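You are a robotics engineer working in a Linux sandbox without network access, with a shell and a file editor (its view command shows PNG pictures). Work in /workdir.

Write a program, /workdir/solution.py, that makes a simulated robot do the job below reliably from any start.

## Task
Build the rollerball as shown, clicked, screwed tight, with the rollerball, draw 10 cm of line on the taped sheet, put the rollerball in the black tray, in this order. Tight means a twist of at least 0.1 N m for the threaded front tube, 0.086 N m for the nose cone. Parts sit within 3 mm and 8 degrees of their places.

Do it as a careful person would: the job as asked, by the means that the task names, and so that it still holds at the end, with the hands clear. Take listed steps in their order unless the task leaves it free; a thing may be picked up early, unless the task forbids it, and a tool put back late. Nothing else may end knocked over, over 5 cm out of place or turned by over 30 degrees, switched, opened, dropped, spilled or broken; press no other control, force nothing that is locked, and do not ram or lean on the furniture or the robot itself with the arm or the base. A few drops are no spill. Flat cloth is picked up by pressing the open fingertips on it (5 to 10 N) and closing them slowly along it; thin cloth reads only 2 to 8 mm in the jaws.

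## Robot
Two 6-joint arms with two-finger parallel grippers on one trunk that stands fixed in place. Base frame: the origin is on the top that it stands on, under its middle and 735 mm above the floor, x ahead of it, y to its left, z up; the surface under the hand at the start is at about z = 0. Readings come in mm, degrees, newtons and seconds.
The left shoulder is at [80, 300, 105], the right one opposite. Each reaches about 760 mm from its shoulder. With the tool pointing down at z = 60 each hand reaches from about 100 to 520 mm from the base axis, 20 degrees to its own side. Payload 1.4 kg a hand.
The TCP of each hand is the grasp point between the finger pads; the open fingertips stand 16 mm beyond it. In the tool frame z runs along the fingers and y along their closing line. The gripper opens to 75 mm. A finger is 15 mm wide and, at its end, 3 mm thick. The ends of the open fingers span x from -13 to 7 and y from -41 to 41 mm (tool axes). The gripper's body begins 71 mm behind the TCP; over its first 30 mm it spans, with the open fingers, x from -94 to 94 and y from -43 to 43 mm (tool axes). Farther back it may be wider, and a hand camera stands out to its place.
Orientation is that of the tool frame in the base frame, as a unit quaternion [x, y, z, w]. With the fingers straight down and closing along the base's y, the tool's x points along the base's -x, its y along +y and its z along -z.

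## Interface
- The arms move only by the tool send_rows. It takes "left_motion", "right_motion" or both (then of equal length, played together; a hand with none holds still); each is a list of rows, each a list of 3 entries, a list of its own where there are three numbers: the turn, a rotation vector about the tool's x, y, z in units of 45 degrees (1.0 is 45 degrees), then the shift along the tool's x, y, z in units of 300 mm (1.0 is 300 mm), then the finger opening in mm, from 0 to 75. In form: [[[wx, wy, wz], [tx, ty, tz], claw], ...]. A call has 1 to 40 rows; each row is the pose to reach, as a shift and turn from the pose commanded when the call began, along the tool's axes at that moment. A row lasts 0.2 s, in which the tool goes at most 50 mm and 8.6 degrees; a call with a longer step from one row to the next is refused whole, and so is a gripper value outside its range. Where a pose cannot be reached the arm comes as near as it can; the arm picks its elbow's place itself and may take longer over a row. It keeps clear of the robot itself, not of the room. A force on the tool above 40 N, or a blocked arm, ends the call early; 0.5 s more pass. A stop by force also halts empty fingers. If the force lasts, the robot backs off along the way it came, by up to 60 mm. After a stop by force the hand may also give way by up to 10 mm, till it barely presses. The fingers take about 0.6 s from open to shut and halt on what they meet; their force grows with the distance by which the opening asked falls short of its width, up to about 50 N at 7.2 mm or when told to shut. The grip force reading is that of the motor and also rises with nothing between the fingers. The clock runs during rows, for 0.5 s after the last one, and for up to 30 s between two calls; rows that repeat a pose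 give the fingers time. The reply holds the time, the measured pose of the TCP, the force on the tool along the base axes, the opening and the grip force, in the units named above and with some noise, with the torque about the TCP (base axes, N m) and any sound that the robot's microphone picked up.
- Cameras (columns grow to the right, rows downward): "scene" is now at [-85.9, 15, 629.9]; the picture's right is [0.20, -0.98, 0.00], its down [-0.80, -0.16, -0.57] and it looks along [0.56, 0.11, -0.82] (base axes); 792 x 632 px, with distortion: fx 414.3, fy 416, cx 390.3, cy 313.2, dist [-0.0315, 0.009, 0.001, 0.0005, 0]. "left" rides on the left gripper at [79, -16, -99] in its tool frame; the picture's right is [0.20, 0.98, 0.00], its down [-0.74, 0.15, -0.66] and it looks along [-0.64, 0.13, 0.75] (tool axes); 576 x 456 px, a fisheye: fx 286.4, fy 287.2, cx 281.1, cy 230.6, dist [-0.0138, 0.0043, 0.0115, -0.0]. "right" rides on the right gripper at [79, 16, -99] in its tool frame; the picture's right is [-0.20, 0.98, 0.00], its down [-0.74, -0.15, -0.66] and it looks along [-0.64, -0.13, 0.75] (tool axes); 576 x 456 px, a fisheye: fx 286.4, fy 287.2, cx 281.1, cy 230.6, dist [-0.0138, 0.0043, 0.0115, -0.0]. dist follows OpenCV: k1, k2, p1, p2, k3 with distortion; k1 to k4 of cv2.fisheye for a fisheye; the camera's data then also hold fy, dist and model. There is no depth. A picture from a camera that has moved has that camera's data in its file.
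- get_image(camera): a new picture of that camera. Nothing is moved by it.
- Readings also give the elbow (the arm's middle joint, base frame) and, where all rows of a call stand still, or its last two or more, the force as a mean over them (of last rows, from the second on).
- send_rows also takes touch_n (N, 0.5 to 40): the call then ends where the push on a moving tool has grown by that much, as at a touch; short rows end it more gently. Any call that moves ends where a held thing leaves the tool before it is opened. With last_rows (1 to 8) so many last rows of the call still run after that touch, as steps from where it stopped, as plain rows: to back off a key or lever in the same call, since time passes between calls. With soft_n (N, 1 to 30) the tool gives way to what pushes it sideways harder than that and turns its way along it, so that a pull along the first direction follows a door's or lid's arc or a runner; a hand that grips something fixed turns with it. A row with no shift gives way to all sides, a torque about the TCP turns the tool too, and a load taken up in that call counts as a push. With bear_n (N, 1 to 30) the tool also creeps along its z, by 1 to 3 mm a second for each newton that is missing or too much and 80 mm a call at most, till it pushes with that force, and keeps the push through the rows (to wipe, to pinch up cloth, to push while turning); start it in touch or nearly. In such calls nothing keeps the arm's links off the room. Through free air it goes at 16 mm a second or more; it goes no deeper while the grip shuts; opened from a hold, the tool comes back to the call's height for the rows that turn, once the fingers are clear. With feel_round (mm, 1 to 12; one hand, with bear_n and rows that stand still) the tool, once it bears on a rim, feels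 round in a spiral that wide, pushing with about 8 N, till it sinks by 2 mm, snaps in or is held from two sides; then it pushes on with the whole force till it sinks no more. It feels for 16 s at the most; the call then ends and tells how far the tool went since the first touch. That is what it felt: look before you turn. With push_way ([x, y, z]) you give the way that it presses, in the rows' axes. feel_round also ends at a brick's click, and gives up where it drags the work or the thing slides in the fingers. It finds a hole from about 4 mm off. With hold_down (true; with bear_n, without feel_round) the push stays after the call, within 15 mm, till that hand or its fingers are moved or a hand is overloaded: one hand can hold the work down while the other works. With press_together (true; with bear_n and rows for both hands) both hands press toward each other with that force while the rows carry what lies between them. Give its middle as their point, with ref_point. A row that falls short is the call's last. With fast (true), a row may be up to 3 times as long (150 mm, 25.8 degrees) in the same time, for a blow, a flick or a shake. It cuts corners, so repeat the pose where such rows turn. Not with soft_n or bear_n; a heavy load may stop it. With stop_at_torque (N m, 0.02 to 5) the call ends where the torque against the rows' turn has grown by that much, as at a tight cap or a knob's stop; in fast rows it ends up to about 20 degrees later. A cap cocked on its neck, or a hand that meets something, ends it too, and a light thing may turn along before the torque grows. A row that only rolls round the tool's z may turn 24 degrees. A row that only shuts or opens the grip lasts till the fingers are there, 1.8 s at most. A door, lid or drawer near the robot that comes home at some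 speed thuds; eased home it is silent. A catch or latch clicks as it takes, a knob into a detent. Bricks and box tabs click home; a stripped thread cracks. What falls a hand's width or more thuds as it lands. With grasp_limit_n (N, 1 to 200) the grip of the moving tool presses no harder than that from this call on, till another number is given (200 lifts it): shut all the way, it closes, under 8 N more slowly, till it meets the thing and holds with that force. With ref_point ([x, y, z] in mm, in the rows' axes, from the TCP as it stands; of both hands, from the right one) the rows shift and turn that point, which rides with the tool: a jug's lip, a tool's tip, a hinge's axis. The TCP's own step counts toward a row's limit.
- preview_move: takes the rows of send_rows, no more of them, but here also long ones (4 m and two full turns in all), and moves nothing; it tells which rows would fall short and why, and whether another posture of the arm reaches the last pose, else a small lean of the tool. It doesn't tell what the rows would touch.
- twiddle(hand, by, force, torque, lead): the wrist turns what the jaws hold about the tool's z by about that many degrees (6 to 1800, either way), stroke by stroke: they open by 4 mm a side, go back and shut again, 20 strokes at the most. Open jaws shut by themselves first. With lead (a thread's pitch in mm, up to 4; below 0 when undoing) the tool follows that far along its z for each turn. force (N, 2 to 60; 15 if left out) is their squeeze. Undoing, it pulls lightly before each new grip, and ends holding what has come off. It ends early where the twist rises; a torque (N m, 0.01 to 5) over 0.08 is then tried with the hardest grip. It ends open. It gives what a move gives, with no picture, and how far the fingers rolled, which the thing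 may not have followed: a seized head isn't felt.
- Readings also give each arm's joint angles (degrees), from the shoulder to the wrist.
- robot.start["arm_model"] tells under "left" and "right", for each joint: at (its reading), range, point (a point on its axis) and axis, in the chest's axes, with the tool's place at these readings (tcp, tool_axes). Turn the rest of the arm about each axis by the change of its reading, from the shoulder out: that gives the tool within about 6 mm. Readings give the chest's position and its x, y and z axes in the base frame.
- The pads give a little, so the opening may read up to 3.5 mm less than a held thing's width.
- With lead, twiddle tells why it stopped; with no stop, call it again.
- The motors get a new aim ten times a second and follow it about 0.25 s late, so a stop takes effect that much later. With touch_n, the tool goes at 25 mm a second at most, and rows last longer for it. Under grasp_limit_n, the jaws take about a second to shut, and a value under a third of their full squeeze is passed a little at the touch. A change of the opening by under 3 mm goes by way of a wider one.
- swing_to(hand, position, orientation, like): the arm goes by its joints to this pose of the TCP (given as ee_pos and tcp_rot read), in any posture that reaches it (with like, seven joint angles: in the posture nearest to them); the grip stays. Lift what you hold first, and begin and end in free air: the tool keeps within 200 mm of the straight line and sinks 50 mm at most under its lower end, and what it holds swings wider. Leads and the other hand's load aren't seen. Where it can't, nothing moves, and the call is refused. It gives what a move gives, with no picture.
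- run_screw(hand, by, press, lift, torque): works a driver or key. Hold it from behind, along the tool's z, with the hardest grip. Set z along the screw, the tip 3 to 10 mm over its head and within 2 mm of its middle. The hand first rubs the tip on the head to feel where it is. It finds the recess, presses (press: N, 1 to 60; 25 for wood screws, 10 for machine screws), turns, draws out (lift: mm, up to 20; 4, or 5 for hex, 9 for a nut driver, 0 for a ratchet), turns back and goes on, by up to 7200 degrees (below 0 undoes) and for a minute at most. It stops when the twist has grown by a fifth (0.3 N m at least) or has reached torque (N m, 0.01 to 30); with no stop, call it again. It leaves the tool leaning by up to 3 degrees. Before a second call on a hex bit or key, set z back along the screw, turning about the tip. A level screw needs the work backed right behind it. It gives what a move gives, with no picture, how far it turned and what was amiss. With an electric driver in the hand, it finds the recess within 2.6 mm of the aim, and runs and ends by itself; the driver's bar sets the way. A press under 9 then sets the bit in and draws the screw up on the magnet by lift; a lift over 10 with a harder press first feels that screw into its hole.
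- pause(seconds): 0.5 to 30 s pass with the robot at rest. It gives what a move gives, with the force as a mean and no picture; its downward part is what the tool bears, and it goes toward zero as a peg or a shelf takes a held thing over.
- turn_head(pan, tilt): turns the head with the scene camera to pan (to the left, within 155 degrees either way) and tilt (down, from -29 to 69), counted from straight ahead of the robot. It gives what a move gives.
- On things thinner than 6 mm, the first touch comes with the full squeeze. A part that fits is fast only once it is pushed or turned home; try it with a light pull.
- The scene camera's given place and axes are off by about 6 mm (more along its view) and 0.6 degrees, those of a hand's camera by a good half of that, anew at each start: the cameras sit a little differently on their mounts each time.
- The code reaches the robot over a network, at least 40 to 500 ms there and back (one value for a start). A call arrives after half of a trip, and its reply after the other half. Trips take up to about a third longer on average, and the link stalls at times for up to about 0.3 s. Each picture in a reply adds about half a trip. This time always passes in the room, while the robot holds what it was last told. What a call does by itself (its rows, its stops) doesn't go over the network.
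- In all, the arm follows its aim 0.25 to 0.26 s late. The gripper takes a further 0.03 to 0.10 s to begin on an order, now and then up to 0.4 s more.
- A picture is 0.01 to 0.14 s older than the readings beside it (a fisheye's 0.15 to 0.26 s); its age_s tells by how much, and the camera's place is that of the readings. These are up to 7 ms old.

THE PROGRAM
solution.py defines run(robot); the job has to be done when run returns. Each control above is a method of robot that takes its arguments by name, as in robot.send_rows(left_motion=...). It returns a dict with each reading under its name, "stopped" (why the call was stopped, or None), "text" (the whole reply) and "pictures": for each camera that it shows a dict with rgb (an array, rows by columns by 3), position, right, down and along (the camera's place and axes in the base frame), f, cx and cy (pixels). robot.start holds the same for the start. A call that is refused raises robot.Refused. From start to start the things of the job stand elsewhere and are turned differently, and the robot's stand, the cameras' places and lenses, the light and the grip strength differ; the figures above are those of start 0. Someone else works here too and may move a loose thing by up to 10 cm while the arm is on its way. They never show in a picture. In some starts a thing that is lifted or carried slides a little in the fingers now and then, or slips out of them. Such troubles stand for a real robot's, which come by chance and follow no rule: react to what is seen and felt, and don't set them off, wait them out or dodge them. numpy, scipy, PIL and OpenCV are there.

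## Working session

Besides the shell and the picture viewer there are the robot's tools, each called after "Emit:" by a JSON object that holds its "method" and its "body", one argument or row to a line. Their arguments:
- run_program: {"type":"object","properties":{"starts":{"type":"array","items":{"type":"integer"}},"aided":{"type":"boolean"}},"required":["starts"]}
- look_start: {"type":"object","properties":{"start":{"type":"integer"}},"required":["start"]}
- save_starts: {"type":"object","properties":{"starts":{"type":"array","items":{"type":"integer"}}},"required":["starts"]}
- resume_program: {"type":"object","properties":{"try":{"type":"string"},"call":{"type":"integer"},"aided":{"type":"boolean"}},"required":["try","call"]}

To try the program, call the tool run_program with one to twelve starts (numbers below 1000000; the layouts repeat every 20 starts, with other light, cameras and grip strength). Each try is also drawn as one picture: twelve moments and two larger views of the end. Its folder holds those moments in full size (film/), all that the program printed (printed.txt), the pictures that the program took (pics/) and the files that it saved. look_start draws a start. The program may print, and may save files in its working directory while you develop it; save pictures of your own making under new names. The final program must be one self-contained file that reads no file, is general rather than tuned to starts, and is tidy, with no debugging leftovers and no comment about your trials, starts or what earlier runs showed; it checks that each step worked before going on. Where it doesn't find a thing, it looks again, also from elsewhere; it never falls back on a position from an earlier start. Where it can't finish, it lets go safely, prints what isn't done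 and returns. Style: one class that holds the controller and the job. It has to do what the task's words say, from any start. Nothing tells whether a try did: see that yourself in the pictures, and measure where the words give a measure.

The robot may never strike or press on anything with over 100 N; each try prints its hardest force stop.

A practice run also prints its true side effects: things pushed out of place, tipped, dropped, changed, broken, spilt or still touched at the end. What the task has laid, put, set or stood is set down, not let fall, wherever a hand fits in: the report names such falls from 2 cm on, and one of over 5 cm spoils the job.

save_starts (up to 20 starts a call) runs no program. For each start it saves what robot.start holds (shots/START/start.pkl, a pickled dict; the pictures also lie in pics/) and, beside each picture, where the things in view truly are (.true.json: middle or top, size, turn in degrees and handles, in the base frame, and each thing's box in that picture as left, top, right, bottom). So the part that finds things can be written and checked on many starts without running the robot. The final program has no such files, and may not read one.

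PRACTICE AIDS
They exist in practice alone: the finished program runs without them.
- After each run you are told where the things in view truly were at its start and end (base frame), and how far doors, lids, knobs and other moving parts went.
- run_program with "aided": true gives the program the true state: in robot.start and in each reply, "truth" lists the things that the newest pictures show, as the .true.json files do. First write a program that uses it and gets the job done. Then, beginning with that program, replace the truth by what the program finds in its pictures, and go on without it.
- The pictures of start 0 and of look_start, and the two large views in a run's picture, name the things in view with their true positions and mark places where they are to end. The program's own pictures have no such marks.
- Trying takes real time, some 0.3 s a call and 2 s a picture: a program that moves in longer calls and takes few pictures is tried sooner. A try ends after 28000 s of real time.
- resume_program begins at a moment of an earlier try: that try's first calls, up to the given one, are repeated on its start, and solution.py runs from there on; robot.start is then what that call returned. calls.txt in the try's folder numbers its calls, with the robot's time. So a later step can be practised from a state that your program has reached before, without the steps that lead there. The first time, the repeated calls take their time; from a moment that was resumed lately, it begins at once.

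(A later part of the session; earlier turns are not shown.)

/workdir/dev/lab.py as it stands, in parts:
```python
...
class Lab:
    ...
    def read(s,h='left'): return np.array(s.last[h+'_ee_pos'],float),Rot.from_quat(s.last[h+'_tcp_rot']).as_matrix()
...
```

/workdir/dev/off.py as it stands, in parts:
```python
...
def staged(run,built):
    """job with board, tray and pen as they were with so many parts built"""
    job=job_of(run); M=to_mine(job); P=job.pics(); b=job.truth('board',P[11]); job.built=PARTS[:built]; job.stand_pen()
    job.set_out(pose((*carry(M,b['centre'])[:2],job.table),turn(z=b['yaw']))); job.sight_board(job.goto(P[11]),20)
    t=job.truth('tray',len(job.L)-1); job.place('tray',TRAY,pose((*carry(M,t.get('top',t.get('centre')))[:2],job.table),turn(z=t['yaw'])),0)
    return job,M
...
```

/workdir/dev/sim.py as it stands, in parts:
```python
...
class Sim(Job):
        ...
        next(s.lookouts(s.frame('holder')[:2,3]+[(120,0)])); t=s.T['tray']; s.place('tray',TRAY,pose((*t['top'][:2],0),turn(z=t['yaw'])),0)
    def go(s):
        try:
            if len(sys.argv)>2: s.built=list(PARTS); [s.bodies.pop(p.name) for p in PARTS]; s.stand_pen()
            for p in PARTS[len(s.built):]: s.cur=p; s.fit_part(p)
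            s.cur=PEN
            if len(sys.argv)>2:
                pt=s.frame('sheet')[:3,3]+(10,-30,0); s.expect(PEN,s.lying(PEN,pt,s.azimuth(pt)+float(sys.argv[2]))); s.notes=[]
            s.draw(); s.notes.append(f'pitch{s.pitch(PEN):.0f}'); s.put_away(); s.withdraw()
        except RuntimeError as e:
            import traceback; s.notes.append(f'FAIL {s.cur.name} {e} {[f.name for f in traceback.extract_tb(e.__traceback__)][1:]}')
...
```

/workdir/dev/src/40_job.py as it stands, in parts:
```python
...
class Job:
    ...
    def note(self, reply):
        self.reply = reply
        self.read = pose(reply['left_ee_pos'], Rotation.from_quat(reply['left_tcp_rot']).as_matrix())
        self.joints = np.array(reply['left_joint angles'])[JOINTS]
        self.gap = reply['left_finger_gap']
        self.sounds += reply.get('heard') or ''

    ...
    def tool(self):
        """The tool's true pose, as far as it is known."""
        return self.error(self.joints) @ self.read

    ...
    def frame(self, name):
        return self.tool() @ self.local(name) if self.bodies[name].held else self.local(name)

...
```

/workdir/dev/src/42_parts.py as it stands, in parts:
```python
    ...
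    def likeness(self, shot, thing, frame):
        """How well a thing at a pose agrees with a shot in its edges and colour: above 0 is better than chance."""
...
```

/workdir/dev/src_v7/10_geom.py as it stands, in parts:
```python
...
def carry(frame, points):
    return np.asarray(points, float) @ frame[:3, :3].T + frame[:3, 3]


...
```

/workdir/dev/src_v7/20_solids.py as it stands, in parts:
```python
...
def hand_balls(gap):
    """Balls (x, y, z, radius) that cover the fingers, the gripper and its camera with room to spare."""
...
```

```bash
cd /workdir/dev; python3 - <<'EOF'
s=open('sim.py').read()
s=s.replace("    def go(s)","    def likeness(s,*a): return 1\n    def go(s)")
open('sim.py','w').write(s)
EOF
export OMP_NUM_THREADS=1; (timeout 570 python3 sim.py "[0,4,7,12,19,1,5]" > /tmp/o1 2>&1 & timeout 570 python3 sim.py "[6,8,13,16,18,10,9]" > /tmp/o2 2>&1; wait); cat /tmp/o1 /tmp/o2 | cut -c1-200
```

```text
0 boardlooks5 traylooks5 overboard1 ight.pick#4t13 ball.lay#4 pitch120 {}
4 boardlooks5 traylooks5 overboard1 fill.pick#63t40 band.pick#7t10 tube.pick#2t12 ball.lay#4 pitch120 {}
7 alib.calibrate#2 boardlooks4 traylooks5 overboard1 band.pick#34t0r-1 ball.pick#1t45 ball.lay#2r-4 pitch120 {}
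12 alib.calibrate#2 boardlooks4 traylooks5 overboard1 fill.pick#48t40 fill.put_on#3 ball.pick#1t45 ball.lay#2r-4 pitch120 {}
19 boardlooks5 traylooks5 overboard1 ball.lay#5 ball.stroke#1t172 pitch120 {}
1 boardlooks5 traylooks5 overboard1 fill.pick#25t30 band.pick#19t5 ball.lay#4 pitch120 {}
5 boardlooks5 traylooks5 overboard1 ight.pick#2t13 ring.pick#1t10 cone.pick#4t12 ball.lay#4 pitch120 {}
6 alib.calibrate#1 boardlooks5 traylooks5 overboard1 ball.lay#4 pitch120 {}
8 alib.calibrate#2 boardlooks4 traylooks5 overboard1 ball.pick#1t45 ball.lay#2r-4 pitch120 {}
13 alib.calibrate#2 boardlooks4 traylooks5 overboard1 fill.pick#35t5 cone.pick#3t0 cone.lay#2 cone.put_on#3 ball.pick#1t45 ball.lay#2r-4 pitch120 {}
16 alib.calibrate#1 boardlooks5 traylooks5 overboard1 ball.lay#4 pitch120 {}
18 boardlooks5 traylooks5 overboard1 fill.pick#9t22 tube.pick#2t12 ball.lay#4 pitch120 {}
10 boardlooks5 traylooks5 overboard1 ight.pick#1t13 ball.lay#4 pitch120 ball.put_away#0r-4 {}
9 boardlooks5 traylooks5 overboard1 band.pick#3t10 tube.pick#2t12 ring.pick#5t10 cone.pick#4t12 ball.lay#4 pitch120 {}
```

```bash
cd /workdir/dev; cat > t54.py <<'EOF'
from t35 import *
for run in ('038_start702','038_start707','038_start719'):
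  job,M=staged(run,7); L=job.L; h=job.frame('holder')[:3,3]; worst=[]
  for i,e in enumerate(L):
    if e[0]!='send_rows': continue
    job.note(e[2]); T=job.tool(); b=hand_balls(job.gap); p=carry(T,b[:,:3]); d=np.maximum(218+p[:,1]-h[1],p[:,2]-28)-b[:,3]; k=d.argmin(); worst.append((d[k].round(1),i,(p[k]-h).round().tolist(),b[k].tolist()))
  print(run,*sorted(worst)[:2],sep='\n')
for t in L[-1][2].get('truth',[])+[t for e in L for t in e[2].get('truth',[])]:
  if ('brush' in t['name'] or 'caddy' in t['name']) and t['name'] not in globals().setdefault('seen',set()): seen.add(t['name']); print(t['name'],np.array(t['centre'])-(270,360,0),t.get('size'),t['yaw'])
EOF
timeout 500 python3 t54.py | cut -c1-200
```

```text
038_start702
(np.float64(-11.4), 362, [-31.0, -224.0, 21.0], [-90.0, 35.099999999999994, -68.0, 5.0])
(np.float64(-11.2), 363, [-28.0, -227.0, 22.0], [-90.0, 39.7, -68.0, 5.0])
038_start707
(np.float64(5.4), 392, [-74.0, -193.0, 40.0], [-79.0, 28.0, -86.0, 20.0])
(np.float64(5.4), 393, [-74.0, -193.0, 40.0], [-79.0, 28.0, -86.0, 20.0])
038_start719
(np.float64(-10.8), 333, [40.0, -229.0, 22.0], [-80.3030303030303, 39.65, -58.0, 5.0])
(np.float64(-10.3), 332, [36.0, -227.0, 22.0], [-80.3030303030303, 35.25, -58.0, 5.0])
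paint caddy [   5. -500.   14.] [270.0, 150.0, 28.0] -90.0
thick black brush [  53. -240.   19.] [11.0, 11.0, 160.0] -90.0
thin red brush [  53. -276.   17.] [7.0, 7.0, 160.0] -90.0
brush rest [  33. -275.    9.] [104.0, 95.0, 18.0] -90.0
medium blue brush [  53. -312.   18.] [9.0, 9.0, 160.0] -90.0
```

```bash
cd /workdir/dev; ls; wc -l src/*.py; awk 'length>120 {print FILENAME": "FNR": "length}' src/*.py; cat mk.sh
```

```text
003_start0.pkl
003_start5.pkl
005_start0.fit
005_start17.fit
__pycache__
base.py
c1.py
c2.py
c3.py
e1.py
e2.py
e3.py
e4.py
e5.py
ed.py
eng.py
f1.py
f10.py
f2.py
f3.py
f4.py
f5.py
f6.py
f7.py
f8.py
f9.py
fingers.pkl
fits.py
g1.py
g2.py
geo.py
h1.py
hook.py
k1.py
kin.py
lab.py
lg.py
lj.py
m1.py
mk.sh
mkset.py
mos.py
off.py
pnp.py
pnp2.py
r1.py
rp.py
sim.py
src
src_v1
src_v2
src_v3
src_v4
src_v5
src_v6
src_v7
t1.py
t10.py
t11.py
t12.py
t13.py
t13s.py
t14.py
t15.py
t16.py
t17.py
t18.py
t19.py
t2.py
t20.py
t21.py
t22.py
t23.py
t24.py
t25.py
t26.py
t27.py
t28.py
t29.py
t3.py
t30.py
t31.py
t32.py
t33.py
t34.py
t35.py
t36.py
t37.py
t38.py
t39.py
t4.py
t40.py
t41.py
t42.py
t43.py
t44.py
t45.py
t46.py
t47.py
t48.py
t49.py
t5.py
t50.py
t51.py
t52.py
t53.py
t54.py
t6.py
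t7.py
t8.py
t9.py
var.txt
w1.py
w2.py
x1.py
x10.py
x11.py
x12.py
x13.py
x2.py
x3.py
x4.py
x5.py
x6.py
x7.py
x8.py
x9.py
y1.py
y2.py
y3.py
y4.py
y5.py
y6.py
y7.py
y8.py
y9.py
   19 src/00_head.py
  126 src/10_geom.py
  121 src/20_solids.py
   87 src/25_things.py
  160 src/30_vision.py
   62 src/35_search.py
  404 src/40_job.py
  556 src/42_parts.py
  103 src/44_pen.py
   60 src/49_run.py
 1698 total
src/42_parts.py: 145: 124
src/42_parts.py: 175: 123
#!/bin/bash
# dev build: sources + hooks (+ extra files)
cd /workdir/dev; cat src/*.py hook.py "$@" > /workdir/solution.py
```

```bash
cd /workdir/dev; cat src/00_head.py src/10_geom.py src/25_things.py src/40_job.py
```

```text
"""Build the rollerball, draw a line with it and lay it in the tray, all with the left hand.

Lengths are in mm, angles in degrees, poses are 4 x 4 matrices. Things are found by fitting the
edges of simple solids to the pictures. The same fit calibrates the arm and its camera.
"""
from functools import partial
from itertools import cycle, islice, product
from types import SimpleNamespace as Record

import cv2
import numpy as np
from scipy.ndimage import map_coordinates
from scipy.spatial.transform import Rotation

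UP = np.array([0.0, 0.0, 1.0])
BORDER = 80  # pixels round an edge map
JOINTS = [0, 1, 3, 4, 5, 6]  # the readings that belong to real joints


# ---------------------------------------------------------------- poses and the arm

def turn(x=0.0, y=0.0, z=0.0):
    """The rotation matrix of a rotation vector."""
    return cv2.Rodrigues(np.radians([x, y, z]))[0]


def angles(rotation):
    """The rotation vector of a rotation matrix or a pose."""
    return Rotation.from_matrix(rotation[:3, :3]).as_rotvec(degrees=True)


def pose(place=(0, 0, 0), rotation=None):
    result = np.eye(4)
    result[:3, 3] = place
    if rotation is not None:
        result[:3, :3] = rotation
    return result


def nudge(change):
    """The pose of three shifts and a rotation vector."""
    return pose(change[:3], turn(*change[3:]))


def inverse(frame):
    return pose(-frame[:3, :3].T @ frame[:3, 3], frame[:3, :3].T)


def carry(frame, points):
    return np.asarray(points, float) @ frame[:3, :3].T + frame[:3, 3]


def shifted(frame, shift):
    return pose(shift) @ frame


def turned(frame, rotation, point):
    """A pose after a rotation about a point."""
    return pose(point - rotation @ point, rotation) @ frame


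def length(vectors):
    return np.linalg.norm(vectors, axis=-1)


def unit(vectors):
    return vectors / np.maximum(length(vectors)[..., None], 1e-9)


def around(reach, step):
    """Steps from nought out to a reach either way."""
    return sorted(range(-(reach // step) * step, reach + 1, step), key=abs)


def heading(vector):
    return np.degrees(np.arctan2(vector[1], vector[0]))


def wrapped(angle):
    return (angle + 180) % 360 - 180


def stands(frame):
    return frame[2, 2] > 0.7


def bearing(frame):
    """The heading of a lying thing's axis, or of a standing thing's x."""
    return heading(frame[:3, 0] if stands(frame) else frame[:3, 2])


def glide(start, goal, stride, swing):
    """The poses that lead straight to a goal in steps no longer than a stride and a swing."""
    shift, rotation = goal[:3, 3] - start[:3, 3], angles(goal @ inverse(start))
    count = int(max(length(shift) / stride, length(rotation) / swing)) + 1
    return [pose(start[:3, 3] + share * shift, turn(*share * rotation) @ start[:3, :3])
            for share in np.arange(1, count + 1) / count]


def pointing(yaw, tilt):
    """The tool pointing down, tilted towards the heading yaw, with the closing line level."""
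    return turn(z=yaw) @ turn(y=-tilt) @ np.diag([-1.0, 1.0, -1.0])


def arm_of(start):
    model, chest = start['arm_model']['left'], np.array(start['chest position'])
    tool = Rotation.from_matrix(np.array(model['tool_axes']).T).as_matrix()
    return Record(zero=np.array(model['at'])[JOINTS], limits=np.array(model['range'])[JOINTS],
                  points=np.array(model['point'])[JOINTS] + chest,
                  axes=unit(np.array(model['axis'])[JOINTS]), tool=pose(model['tcp'] + chest, tool))


def forward(arm, joints):
    """The tool's pose at these joint angles, and each joint's axis and a point on it."""
    frame, axes, points = np.eye(4), [], []
    for axis, point, angle in zip(arm.axes, arm.points, joints - arm.zero):
        axes.append(frame[:3, :3] @ axis)
        points.append(carry(frame, point))
        rotation = turn(*axis * angle)
        frame = frame @ pose(point - rotation @ point, rotation)
    return frame @ arm.tool, np.array(axes), np.array(points)


def joints_for(arm, goal, joints, margin=0.0):
    """The joint angles nearest to a goal pose from a first guess, and what is left to go."""
    for _ in range(60):
        tool, axes, points = forward(arm, joints)
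        left = np.r_[goal[:3, 3] - tool[:3, 3], 150 * np.radians(angles(goal @ inverse(tool)))]
        if length(left) < 0.005:
            break
        slope = np.vstack([np.cross(axes, tool[:3, 3] - points).T, 150 * axes.T])
        step = np.degrees(np.linalg.solve(slope.T @ slope + 4 * np.eye(6), slope.T @ left))
        step *= min(1.0, 25 / np.abs(step).max())
        joints = np.clip(joints + step, arm.limits[:, 0] + margin, arm.limits[:, 1] - margin)
    return joints, length(left)


def reading_error(arm, joints, offsets, sag):
    """What takes the tool's pose as read to its true pose: joint offsets and sag under its weight."""
    tool, axes, points = forward(arm, joints)
    weight = tool[:3, 3] - 110 * tool[:3, 2]
    lever = (np.cross(weight - points[1:4], -UP) * axes[1:4]).sum(1) / 100
    return forward(arm, joints + offsets + np.r_[0, sag * lever, 0, 0])[0] @ inverse(tool)


# ---------------------------------------------------------------- the things of the job

SHEET_SIZE, BOARD_SIZE, TRAY_SIZE = (176, 125, 0.1), (170, 95, 26), (243, 53, 12)
PLATE_SIZE = (48.5, 74.5, 6.7)
SUPPORTS = [('tray', TRAY_SIZE, TRAY_SIZE[2]), ('tray', (235, 45), 4),
            ('holder', PLATE_SIZE, PLATE_SIZE[2]), ('board', BOARD_SIZE, BOARD_SIZE[2])]
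SHEET = prism(rectangle(SHEET_SIZE[:2]), 0, SHEET_SIZE[2], step=3, inset=22)
BOARD = prism(rectangle(BOARD_SIZE[:2]), 0, BOARD_SIZE[2], step=3, inset=3, upright=True, foot=True)
TRAY = prism(rectangle(TRAY_SIZE[:2]), 0, TRAY_SIZE[2], step=3, inset=12, wall=3)
SCREW_HEAD = lathe([(6.7, 3.85), (8.05, 3.85)], rims=[(8.05, 3.85)])
HOLDER = joined((prism(rectangle(PLATE_SIZE[:2]), 0, PLATE_SIZE[2], step=2, inset=1), (0, 0, 0)),
                (lathe([(6.7, 20.75), (33.1, 20.75)], step=2), (0, 0, 0)),
                (SCREW_HEAD, (0, 30, 0)), (SCREW_HEAD, (0, -30, 0)))
HEXAGON = [10.39 * turn(z=angle)[:2, 0] for angle in range(0, 360, 60)]
BARREL = joined((prism(HEXAGON, 0, 75, upright=True, foot=True), (0, 0, 0)),
                (lathe([(75, 7.2), (91, 7.2)], 5.55, rims=[(91, 7.2), (91, 5.55)], step=1), (0, 0, 0)))
BARREL_FOOT, BARREL_LENGTH, PEN_LENGTH = 8, 91, 155


def part(name, colour, outside, bore, place, peg, grip, tilt, mouth, seat,
         stop=None, turns=0, rims=None, rest=90, faint=0):
    """A part of the pen.

    colour: its tones beside the table's; faint: how much less its edges show; rest: its tilt when it lies.
    place: where it stands, in the board's frame; peg: the radius of the peg there.
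    grip: how far up it the fingertips hold it; tilt: the hand's tilt to it that reaches over the pen.
    Heights along the pen: its lower end meets the rim that it must pass at mouth, is let go at stop
    and ends at seat. The threads have a lead of 1 mm.
    """
    heights, radii = np.array(outside, float).T
    along = np.linspace(0, heights[-1], int(heights[-1]) + 1)
    skin = [circle(z, np.interp(z, heights, radii)) for z in np.linspace(0.2, 0.75, 4) * heights[-1]]
    skin += [circle(heights[-1], (radii[-1] + bore) / 2, 0.5)] * bool(bore)
    return Record(name=name, colour=colour, solid=lathe(outside, bore, rims, step=1), skin=np.vstack(skin),
                  side=np.c_[np.interp(along, heights, radii), 0 * along, along], centre=0.47 * heights[-1] * UP,
                  height=heights[-1], long=heights[-1] > 100, sunk=seat + heights[-1] < BARREL_LENGTH,
                  radius=radii.max(), rest=rest,
                  faint=faint, place=place, peg=peg, grip=grip, tilt=tilt, mouth=mouth, stop=stop or seat + turns,
                  seat=seat, turns=turns)


GREEN = (-0.7, -0.19, 0.49)
PARTS = [
    part('ink refill', (-0.1, 0.1, 0), [(0, 2.3), (9, 2.3), (9.01, 3), (100, 3), (104, 1.2), (124, 1.2), (125, 0.4)], 0,
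         (-66, 26, 5), peg=0, grip=76, tilt=15, mouth=91, seat=30, rims=[(0, 2.3), (9.01, 3)], faint=0.1),
    part('brass weight', (-0.1, 0.7, 0.15), [(0, 4.8), (20, 4.8)], 3.2,
         (66, -26, 26), peg=2.7, grip=15, tilt=13, mouth=155, seat=70, stop=82),
    part('red band', (-0.55, 0.96, -0.38), [(0, 10.3), (6, 10.3)], 7.5,
         (-66, -26, 26), peg=6.8, grip=3.5, tilt=10, mouth=91, seat=75),
    part('threaded front tube', GREEN, [(0, 10.3), (12, 10.3), (13.5, 5.1), (51, 5.1)], 3.4,
         (-22, 26, 26), peg=6.5, grip=5.5, tilt=12, mouth=155, seat=81, turns=4, rest=97, faint=0.08),
    part('black grip sleeve', (-0.8, 0, 0), [(0, 9.5), (26, 9.5)], 5.5,
         (22, 26, 26), peg=4.8, grip=12, tilt=12, mouth=132, seat=94),
    part('white ring', (0.35, 0.1, 0), [(0, 8.8), (5, 8.8)], 5.5,
         (-22, -26, 26), peg=4.8, grip=3.3, tilt=10, mouth=132, seat=120),
    part('nose cone', (-0.35, 0.2, -0.03), [(0, 8.8), (8, 8.8), (25, 2.7)], 1.3,
         (22, -26, 26), peg=4.5, grip=4.5, tilt=12, mouth=155, seat=124.5, turns=4.5,
         rims=[(0, 8.8), (25, 2.7), (25, 1.3)], rest=106, faint=0.11),
]
REFILL = PARTS[0]
PLUG = 9  # the length of the refill's black end
PEGS = joined(*((lathe([(0, part.peg), (10, part.peg)]), part.place) for part in PARTS if part.peg))
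PEN = Record(name='rollerball', colour=GREEN, skin=np.vstack([circle(z, 10.4) for z in range(10, 75, 10)]),
             solid=joined((BARREL, (0, 0, 0)), *((part.solid, part.seat * UP) for part in PARTS)),
             side=np.array([(9.7, 0, z) for z in range(133)]), centre=66 * UP,
             height=PEN_LENGTH, long=True, sunk=False, radius=10.4, rest=90, faint=0, grip=54)

WALL = 334  # how far the arm may go from the holder, along its plate, towards the side wall
LEAFLET = 262  # likewise ahead of the holder, towards the foot of the leaflet, which leans back
BRUSHES = 218  # likewise to the other side, where low things lie beyond the sheet
TIPS = np.array([0.5, 0, 14])  # where the fingertips hold a standing part, in the tool's frame
PADS = np.array([0, 0, 8.0])  # where the pads hold the pen or a lying part
WRIST = np.array([-43, 0, -166.0])  # where the wrist's axes meet
HEADROOM = 178  # the height at which the hand passes over the standing pen
TRIES = 7  # how often a step is tried
STROKE = 122  # the length that is drawn
LINE = 106  # how much of it must show
TIGHT = 0.21  # the twist, as read with the wrist's friction in it, that is safely tight for both threads
JOINT_SLACK = 0.2  # by how much a joint may be off its calibration
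CALIBRATION = {'offsets': (np.zeros(6), (0.01, 2, 2, 2.5, 2.5, 2.5)), 'sag': (np.full(3, 0.2), 0.3),
               'mount': (np.zeros(6), (4, 4, 4, 0.3, 0.3, 0.3))}
CALIBRATION_VIEWS = [  # over what, how far short of it, how high, yaw and tilt of the tool, opening
    ('sheet', 20, 150, 0, 5, 75), ('sheet', 20, 110, -75, 0, 50), ('sheet', 0, 110, -90, -25, 25),
    ('sheet', 20, 130, 70, 0, 25), ('holder', 70, 160, 30, 30, 50), ('holder', 0, 160, 70, 0, 75),
    ('holder', 0, 160, -70, 0, 20), ('holder', 0, 160, 0, 0, 35), ('holder', 0, 200, 0, 12, 20)]


# ---------------------------------------------------------------- the job

class Job:
    def __init__(self, robot):
        self.robot = robot
        self.arm = arm_of(robot.start)
        self.sounds = ''
        self.note(robot.start)
        self.opening = 75.0
        self.mount = inverse(self.read) @ camera_of(robot.start['pictures']['left'])
        self.values = {'offsets': np.zeros(6), 'sag': np.zeros(3), 'mount': np.zeros(6)}
        self.slack = np.zeros(6)
        self.bodies = {}
        self.built = []
        self.load = None  # the thing that the hand carries
        self.lanes = cycle([0, -25, 25, -45, 45, -12, 12])  # how far beside the sheet's middle lines are drawn
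        self.headroom = HEADROOM
        self.table = 0.0
        self.last_seen = None  # where the thing of this step was when it got lost; None unless it is lost
        self.checked = []  # the spots where the thing of this step has been looked for
        self.blocked = []  # the ways to grip it in which the hand met something
        self.first_looks = cycle([(250, 130), (220, 280), (220, 0), (330, 200), (160, 200), (300, 40)])
        self.caution = 0  # the extra room that the arm keeps after a trouble

    # ------------------------------------------------------------ moving

    def note(self, reply):
        self.reply = reply
        self.read = pose(reply['left_ee_pos'], Rotation.from_quat(reply['left_tcp_rot']).as_matrix())
        self.joints = np.array(reply['left_joint angles'])[JOINTS]
        self.gap = reply['left_finger_gap']
        self.sounds += reply.get('heard') or ''

    def error(self, joints):
        return reading_error(self.arm, joints, self.values['offsets'] + self.slack, self.values['sag'])

    def tool(self):
        """The tool's true pose, as far as it is known."""
        return self.error(self.joints) @ self.read

    def azimuth(self, point):
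        return heading(point[:2] - self.arm.points[0, :2])

    def posture(self, goal):
        """The joint angles for a pose of the tool, or None if it is out of reach."""
        azimuth = self.azimuth(goal[:3, 3])
        roll = wrapped(heading(goal[:3, 1]) - 90 - azimuth)
        joints = np.array([-azimuth, 10, 100, 60, 90, np.clip(roll, -110, 110)])
        for _ in range(2):
            joints, short = joints_for(self.arm, inverse(self.error(joints)) @ goal, joints, margin=1.5)
        return joints if short < 0.5 else None

    def leaning(self, goal, pivot=TIPS):
        """A pose, tilted outwards about a point of the tool as far as the arm needs to reach it."""
        point = carry(goal, pivot)
        for extra in range(0, 60, 2):
            result = turned(goal, turn(*turn(z=self.azimuth(point)) @ [0, -extra, 0]), point)
            if self.posture(result) is not None:
                return result
        return goal

    def to_bounds(self, points):
        """How far points are from the side wall, the leaflet and the low things beyond the sheet."""
        holder = self.frame('holder')
        ahead, left = ((points - holder[:3, 3]) @ holder[:3, :2] * np.sign(holder[0, 0])).T
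        up = points[..., 2] - self.table
        return np.minimum.reduce([WALL - left, LEAFLET + 0.3 * up - ahead, np.maximum(BRUSHES + left, up - 28)])

    def room(self, goal, spared=(), extra=0):
        """How much room the arm has at a pose: to itself, the table, the bounds and all things not spared.

        All but the fingers count as thicker by an extra.
        """
        joints = self.posture(goal)
        if joints is None:
            return -np.inf
        tool, axes, (foot, shoulder, elbow, _, wrist, _) = forward(self.arm, joints)
        camera = carry(tool, self.mount[:3, 3])
        to_itself = min(length(np.linspace(shoulder, elbow, 30) - camera).min() - 74,
                        length(foot + 40 * UP - camera) - 84, length((carry(tool, WRIST) - foot)[:2]) - 112)
        balls = hand_balls(self.opening)
        motor = [wrist + 54 * axes[4] + side * axes[3] for side in (-17, 17)]
< truncated lines 315-359 >
...steps[1:] + steps[-1:], **options)
        stopped = self.reply['stopped']
        if stopped and not options:
            ahead = [inverse(self.read) @ start @ step for step in steps]
            reached = np.argmin([length(step[:3, 3]) + 3 * length(angles(step)) for step in ahead])
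            self.command(glide(np.eye(4), ahead[max(reached - 2, 0)], 30, 7))
            raise RuntimeError(f'a move was {stopped}')
        return bool(stopped)

    def move(self, goal, stride=30, **options):
        """Go straight to a pose."""
        return self.send(glide(self.tool(), goal, stride, 7), **options)

    def settle(self, goal, tolerance=0.7):
        """Go straight to a pose, and make up for what the soft joints fall short."""
        for _ in range(5):
            off = carry(goal, TIPS) - carry(self.tool(), TIPS)
            if max(length(off[:2]), abs(off[2]) / 1.5, length(angles(goal @ inverse(self.tool()))) / 2) < tolerance:
                return
            self.move(goal)
            if length(self.reply['left_contact_force']) > 7:
                break
        if length(carry(goal, TIPS) - carry(self.tool(), TIPS)) > 6 + tolerance:
            raise RuntimeError('the hand did not get to its place')

    def travel(self, goal):
        """Go to a pose through free air, turning the joints evenly."""
        end = self.posture(goal)
        if end is None:
            raise RuntimeError('a place is out of reach')
        count = int(np.abs(end - self.joints).sum() / 4) + 2
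        path = [self.error(joints) @ forward(self.arm, joints)[0]
                for joints in np.linspace(self.joints, end, count)]
        poses, last = [], self.tool()
        for here, ahead in zip(path, path[1:]):
            if length(ahead[:3, 3] - last[:3, 3]) > 38 or length(angles(ahead @ inverse(last))) > 7.5:
                poses.append(last := here)
        poses.append(goal)
        for first in range(0, len(poses), 22):
            self.send(poses[first:first + 22])

    def lifted(self, goal):
        """A pose, raised until the whole hand passes over everything on the table."""
        balls = hand_balls(self.gap)
        lowest = (carry(goal, balls[:, :3])[:, 2] - balls[:, 3]).min()
        return self.leaning(shifted(goal, max(0, self.headroom - lowest) * UP))

    def rise(self):
        goal = self.lifted(self.tool())
        if goal[2, 3] > self.tool()[2, 3] + 6:
            self.move(goal)

    def fly(self, goal):
        """Go to a pose over everything on the table, and come down to it from above."""
        self.rise()
        self.travel(self.lifted(goal))
        self.settle(self.leaning(goal), 3)

    def lower(self, goal, pivot=TIPS, touch=6, stage=12):
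        """Feel down to a pose in stages, until it is reached or something is in the way."""
        lowest, stalls = np.inf, 0
        height = (carry(self.tool(), pivot) - carry(goal, pivot))[2]
        while stalls < 2 and height > 0.7:
            step = self.leaning(shifted(goal, max(0, height - stage) * UP), pivot)
            stopped = self.move(step, touch_n=touch + 3 * stalls)
            height = (carry(self.tool(), pivot) - carry(goal, pivot))[2]
            stalls = stalls + (1 if stopped else 0.5) if height > lowest - 0.5 else int(stopped)
            lowest = min(lowest, height)

    def set_fingers(self, opening, force=200):
        self.opening, self.load = min(float(opening), 75), None
        for _ in range(2):
            self.command([np.eye(4)] * 3, grasp_limit_n=force)
            if not self.reply['stopped']:
                break

    # ------------------------------------------------------------ seeing

    def look(self):
        picture = self.robot.get_image(camera='left')['pictures']['left']
        image = picture['rgb'].astype(np.float32)
        shot = Record(name=object(), lens=picture, image=image, maps=edge_maps(image),
                      read=self.read, joints=self.joints, gap=self.gap)
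        self.values[shot.name] = self.slack
        self.place('fingers', fingers(shot.gap), np.eye(4), 0, held=True)
        return shot

    def place(self, name, solid, anchor, spread, held=False, margin=0.8):
        """Say where a thing is thought to be, and how sure that is along and about its own axes."""
        self.values[name] = np.zeros(6)
        self.bodies[name] = Record(solid=solid, anchor=anchor, spread=np.maximum(spread, np.full(6, 0.01)),
                                   held=held, margin=margin)

    def local(self, name, values=None):
        """A thing's pose in the base's frame, or in the tool's if it is held."""
        return self.bodies[name].anchor @ nudge((values or self.values)[name])

    def frame(self, name):
        return self.tool() @ self.local(name) if self.bodies[name].held else self.local(name)

    def eye(self, values):
        """The camera's pose in the tool's frame."""
        return self.mount @ nudge(values['mount'])

    def camera(self, shot, values):
        error = reading_error(self.arm, shot.joints, values['offsets'] + values[shot.name], values['sag'])
        return error @ shot.read @ self.eye(values)

    def pixels(self, shot, points):
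        return to_pixels(shot.lens, carry(inverse(self.camera(shot, self.values)), points))

    def frames(self, shot, names, values):
        """The poses of things in a shot's camera."""
        hand, world = inverse(self.eye(values)), inverse(self.camera(shot, values))
        return {name: (hand if self.bodies[name].held else world) @ self.local(name, values) for name in names}

    def outline(self, shot, name, edges=None):
        self.bodies['fingers'].solid = fingers(shot.gap)
        frames = self.frames(shot, self.bodies, self.values)
        blockers = [(body.solid, frames[other], body.margin) for other, body in self.bodies.items()
                    if other not in (name, 'sheet', 'tray')]
        return outline(shot, self.bodies[name].solid, frames[name], blockers, edges)

    def solve(self, shots, tolerance, calibrate=False, steady=False):
        """Move things, and unless it is steady the arm, until they agree with the edges traced in shots."""
        priors = {} if steady else {shot.name: (np.zeros(6), JOINT_SLACK) for shot in shots}
        priors.update({name: (np.zeros(6), self.bodies[name].spread) for name in shots[-1].found if name != 'fingers'})
        if calibrate:
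            priors.update(CALIBRATION)
        adjust(self.values, priors, shots, self.frames, tolerance)
        self.slack = self.values[shots[-1].name]

    def fit(self, shots, names, radius=0, calibrate=False, steady=False):
        """Fit things to shots, from up to radius pixels off. Tells which share of each one's edges fits."""
        for reach in (7, 4, 2, 1.5) if calibrate else (3, 2, 1.5):
            for shot in shots:
                lines = {name: self.outline(shot, name) for name in names}
                shot.found = {name: trace(shot.image, line, reach, match(shot, line, radius)[0] if radius else (0, 0))
                              for name, line in lines.items()}
            self.solve(shots, reach / 3, calibrate, steady)
            radius = 0
        frames = self.frames(shot, names, self.values)
        return {name: (np.abs(misfit(shot.lens, shot.found[name], frames[name])) < 0.7).sum()
                / max(len(lines[name].points), 15) for name in names}

    def best_of(self, shot, name, frames, radius):
        """Move a thing to that one of several poses whose outline fits a shot best. Tells how well."""
        body, scores = self.bodies[name], []
        self.values[name] = np.zeros(6)
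        for body.anchor in frames:
            line = self.outline(shot, name)
            scores.append(match(shot, line, radius)[1] * (len(line.points) > 25))
        body.anchor = frames[np.argmax(scores)]
        return max(scores)

    def best_move(self, shot, names, moves, radius, bias=0.0):
        """That one of several moves after which some things together fit a shot best, with a bias to the first."""
        frames, edges = {name: self.frame(name) for name in names}, []
        for name, frame in frames.items():
            line = self.outline(shot, name)
            edges.append(np.c_[carry(frame, line.points), line.edges[:, 3:] @ frame[:3, :3].T])
        edges, world = np.vstack(edges), inverse(self.camera(shot, self.values))
        scores = np.array([match(shot, project(shot, edges, world @ move), radius)[1] for move in moves])
        return moves[scores.argmax() if scores.max() > scores[0] + bias else 0]

    def from_above(self, shot, height, step, covers=()):
        """A level grid at a height over the table, its tones in a shot and where the shot shows it."""
        camera = self.camera(shot, self.values)
        xs, ys = np.arange(60, 600, step), np.arange(-380, 380, step) + camera[1, 3]
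        grid = np.stack(np.broadcast_arrays(xs[:, None], ys, self.table + height), -1)
        pixels = self.pixels(shot, grid)
        shown = in_picture(shot, pixels) & (sample(self.free_view(shot, covers), pixels / 4) > 0.99)
        colours = sample(shot.image, pixels)
        self.table_colour = np.median(colours[shown & (length(grid[..., :2] - camera[:2, 3]) < 300)], 0)
        return grid, tones(colours, self.table_colour), shown

    def free_view(self, shot, covers):
        """Where a shot, at a quarter of its size, is free of the hand, its load and other covers."""
        rows, columns = shot.image.shape[:2]
        rays = to_rays(shot.lens, np.moveaxis(np.mgrid[:rows:4, :columns:4][::-1], 0, -1))
        free = rays[..., 2] > 0.4
        for name, frame in self.frames(shot, self.bodies, self.values).items():
            if self.bodies[name].held or name in covers:
                free[free] = ~hidden(1000 * rays[free], self.bodies[name].solid, frame, 1.5)
        return free.astype(np.float32)

    def spot_rectangle(self, shot, size, colour, reach):
        """The pose of a flat thing of a size and a colour, within reach of the arm's foot, or None."""
        grid, tone, shown = self.from_above(shot, size[2], 3.0)
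        allowed = length(grid[..., :2] - self.arm.points[0, :2]) < reach
        score, cell, yaw = best_rectangle(colour(tone), shown, allowed, size, 3.0)
        return pose((*grid[0, 0, :2] + 3 * cell, self.table), turn(z=yaw)) if score > 0.1 else None

    def register(self, shot, landmarks=('sheet', 'holder')):
        """Correct the arm's pose in a shot by landmarks, if they show well in it."""
        slack = self.slack
        names = [name for name in landmarks if len(self.outline(shot, name).points) > 40]
        if names and min(self.fit([shot], names, radius=16).values()) < 0.4:
            self.slack = self.values[shot.name] = slack

    def lookouts(self, places):
        """Shots from high over one place after another, where the arm has room."""
        known = 'holder' in self.bodies
        for x, y in places:
            goal = self.leaning(pose((x, y, 196), pointing(min(self.azimuth((x, y)), 20), 8)))
            if known and self.room(goal, self.bodies) < 0:
                continue
            self.rise()
            self.travel(goal)
            shot = self.look()
            if known:
                self.register(shot)
            yield shot

    def spot_sheet(self, shot):
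        """Look for the white sheet. Tells if it was found."""
        frame = self.spot_rectangle(shot, SHEET_SIZE, lambda tone: np.clip(tone.light, -0.1, 0.6), 450)
        if frame is None:
            return False
        self.place('sheet', SHEET, frame, (30, 30, 1.5, 0, 0, 10))
        return self.fit([shot], ['sheet', 'fingers'], radius=22, calibrate=True)['sheet'] > 0.5

    def spot_holder(self, shot):
        """Look for the green barrel in its holder. Tells if it was found."""
        grid, tone, shown = self.from_above(shot, 65, 1.5)
        _, _, stats, middles = cv2.connectedComponentsWithStats(((tone.green > 0.22) & shown).astype(np.uint8))
        frames = [pose((*grid[0, 0, :2] + 1.5 * middles[k, ::-1], self.frame('sheet')[2, 3]), turn(z=yaw))
                  for k in np.argsort(-stats[:, 4])[1:5] if stats[k, 4] > 80 for yaw in range(0, 180, 10)]
        if frames:
            self.place('holder', HOLDER, frames[0], (30, 30, 1.5, 0, 0, 10), margin=0.3)
            self.best_of(shot, 'holder', frames, 14)
            if self.fit([shot], ['holder'], radius=14)['holder'] > 0.4:
                return True
            del self.bodies['holder']
        return False

    def stand_pen(self):
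        """The pen as built so far stands in its holder, where it can lean a little."""
        solid = joined((BARREL, (0, 0, 0)), *((part.solid, part.seat * UP) for part in self.built))
        self.place(PEN.name, solid, self.frame('holder') @ pose(BARREL_FOOT * UP), (0.4, 0.4, 0.2, 0.4, 0.4, 4))

    def fix(self, name):
        """From now on a thing is taken to stay where it was found."""
        body = self.bodies[name]
        self.place(name, body.solid, self.frame(name), 0, margin=body.margin)

    def calibrate(self):
        """Find the sheet and the barrel, and learn the arm's errors by looking at them from all round."""
        self.values.update(offsets=np.zeros(6), sag=np.zeros(3), mount=np.zeros(6))
        self.bodies, self.slack = {}, np.zeros(6)
        first = next((shot for shot in self.lookouts(islice(self.first_looks, 4)) if self.spot_sheet(shot)), None)
        if first is None:
            raise RuntimeError('the taped sheet was not found')
        places = self.frame('sheet')[:2, 3] + [(-20, 100), (-60, 160), (40, 160), (-60, 0), (0, -80)]
        if not self.spot_holder(first) and not any(self.spot_holder(shot) for shot in self.lookouts(places)):
            raise RuntimeError('the barrel was not found')
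        shots, names = [first], ['sheet', 'holder', 'fingers']
        self.fit(shots, names, radius=8, calibrate=True)
        for name, back, height, yaw, tilt, opening in CALIBRATION_VIEWS:
            point = self.frame(name)[:3, 3]
            yaw += self.azimuth(point)
            self.opening = float(opening)
            views = [self.leaning(pose(point + turn(z=yaw) @ [-back * k, 0, height], pointing(yaw, tilt * k)))
                     for k in (1, 0.8, 0.6, 0.4, 0)]
            self.travel(self.choose(views, lambda view: [view], self.bodies))
            self.slack = np.zeros(6)
            self.stand_pen()
            shot = self.look()
            if self.fit([shot], names, radius=22, calibrate=True)[name] > 0.4:
                shots.append(shot)
            for tolerance in (8, 2, 0.5):
                self.solve(shots, tolerance, calibrate=True)
        if len(shots) < len(CALIBRATION_VIEWS) - 1:
            raise RuntimeError('the pictures of the sheet and the barrel do not agree')
        self.fix('sheet')
        self.fix('holder')
        self.stand_pen()
        self.table = self.frame('holder')[2, 3]
```

```bash
cd /workdir/dev; sed -n 78,128p src/40_job.py
```

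```text
        camera = carry(tool, self.mount[:3, 3])
        to_itself = min(length(np.linspace(shoulder, elbow, 30) - camera).min() - 74,
                        length(foot + 40 * UP - camera) - 84, length((carry(tool, WRIST) - foot)[:2]) - 112)
        balls = hand_balls(self.opening)
        motor = [wrist + 54 * axes[4] + side * axes[3] for side in (-17, 17)]
        points = np.vstack([carry(goal, balls[:, :3]), carry(self.error(joints), [*motor, wrist, elbow])])
        gaps = [points[:, 2] - self.table, self.to_bounds(points)]
        gaps += [body.solid.distance(carry(inverse(self.local(name)), points))
                 for name, body in self.bodies.items() if not body.held and name not in ('sheet', *spared)]
        radii = np.r_[balls[:, 3], 13, 13, 36, 76]
        return min(to_itself - extra, (np.min(gaps, 0) - radii - extra * (radii > 10)).min())

    def roomy(self, goal):
        """Tells if the arm has ample room to come down to a pose and look from there."""
        return all(self.room(step) > 4 for step in (goal, self.lifted(goal)))

    def choose(self, options, plan, spared=()):
        """The first option whose poses, plan(option), leave the arm room; or else the least tight."""
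        best, most = None, -8 - self.caution
        for option in options:
            room = np.inf
            for goal in plan(option):
                room = min(room, self.room(goal, spared, self.caution)) if room > most else room
            if room > 0:
                return option
            if room > most:
                best, most = option, room
        if best is None:
            raise RuntimeError('the arm has no room for a step')
        return best

    def command(self, steps, **options):
        """Send poses, given as seen from the tool, as rows."""
        rows = [[(angles(step) / 45).tolist(), (step[:3, 3] / 300).tolist(), self.opening] for step in steps]
        try:
            self.note(self.robot.send_rows(left_motion=rows, **options))
        except self.robot.Refused as refusal:
            raise RuntimeError(f'a move was refused ({refusal})') from refusal
        if self.load and self.gap < 1.5:
            thing, self.load = self.load, None
            self.expect(thing, self.frame(thing.name))
            raise LookupError(f'the {thing.name} slipped from the fingers')

    def send(self, poses, **options):
        """Lead the tool through true poses and let it come to rest. Tells if an option stopped it."""
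        steps, joints, start = [np.eye(4)], self.joints, self.read
        for goal in poses:
            joints = joints_for(self.arm, inverse(self.error(joints)) @ goal, joints)[0]
            steps += glide(steps[-1], inverse(self.error(joints) @ start) @ goal, 48, 8.4)
        self.command(steps[1:] + steps[-1:], **options)
        stopped = self.reply['stopped']
```

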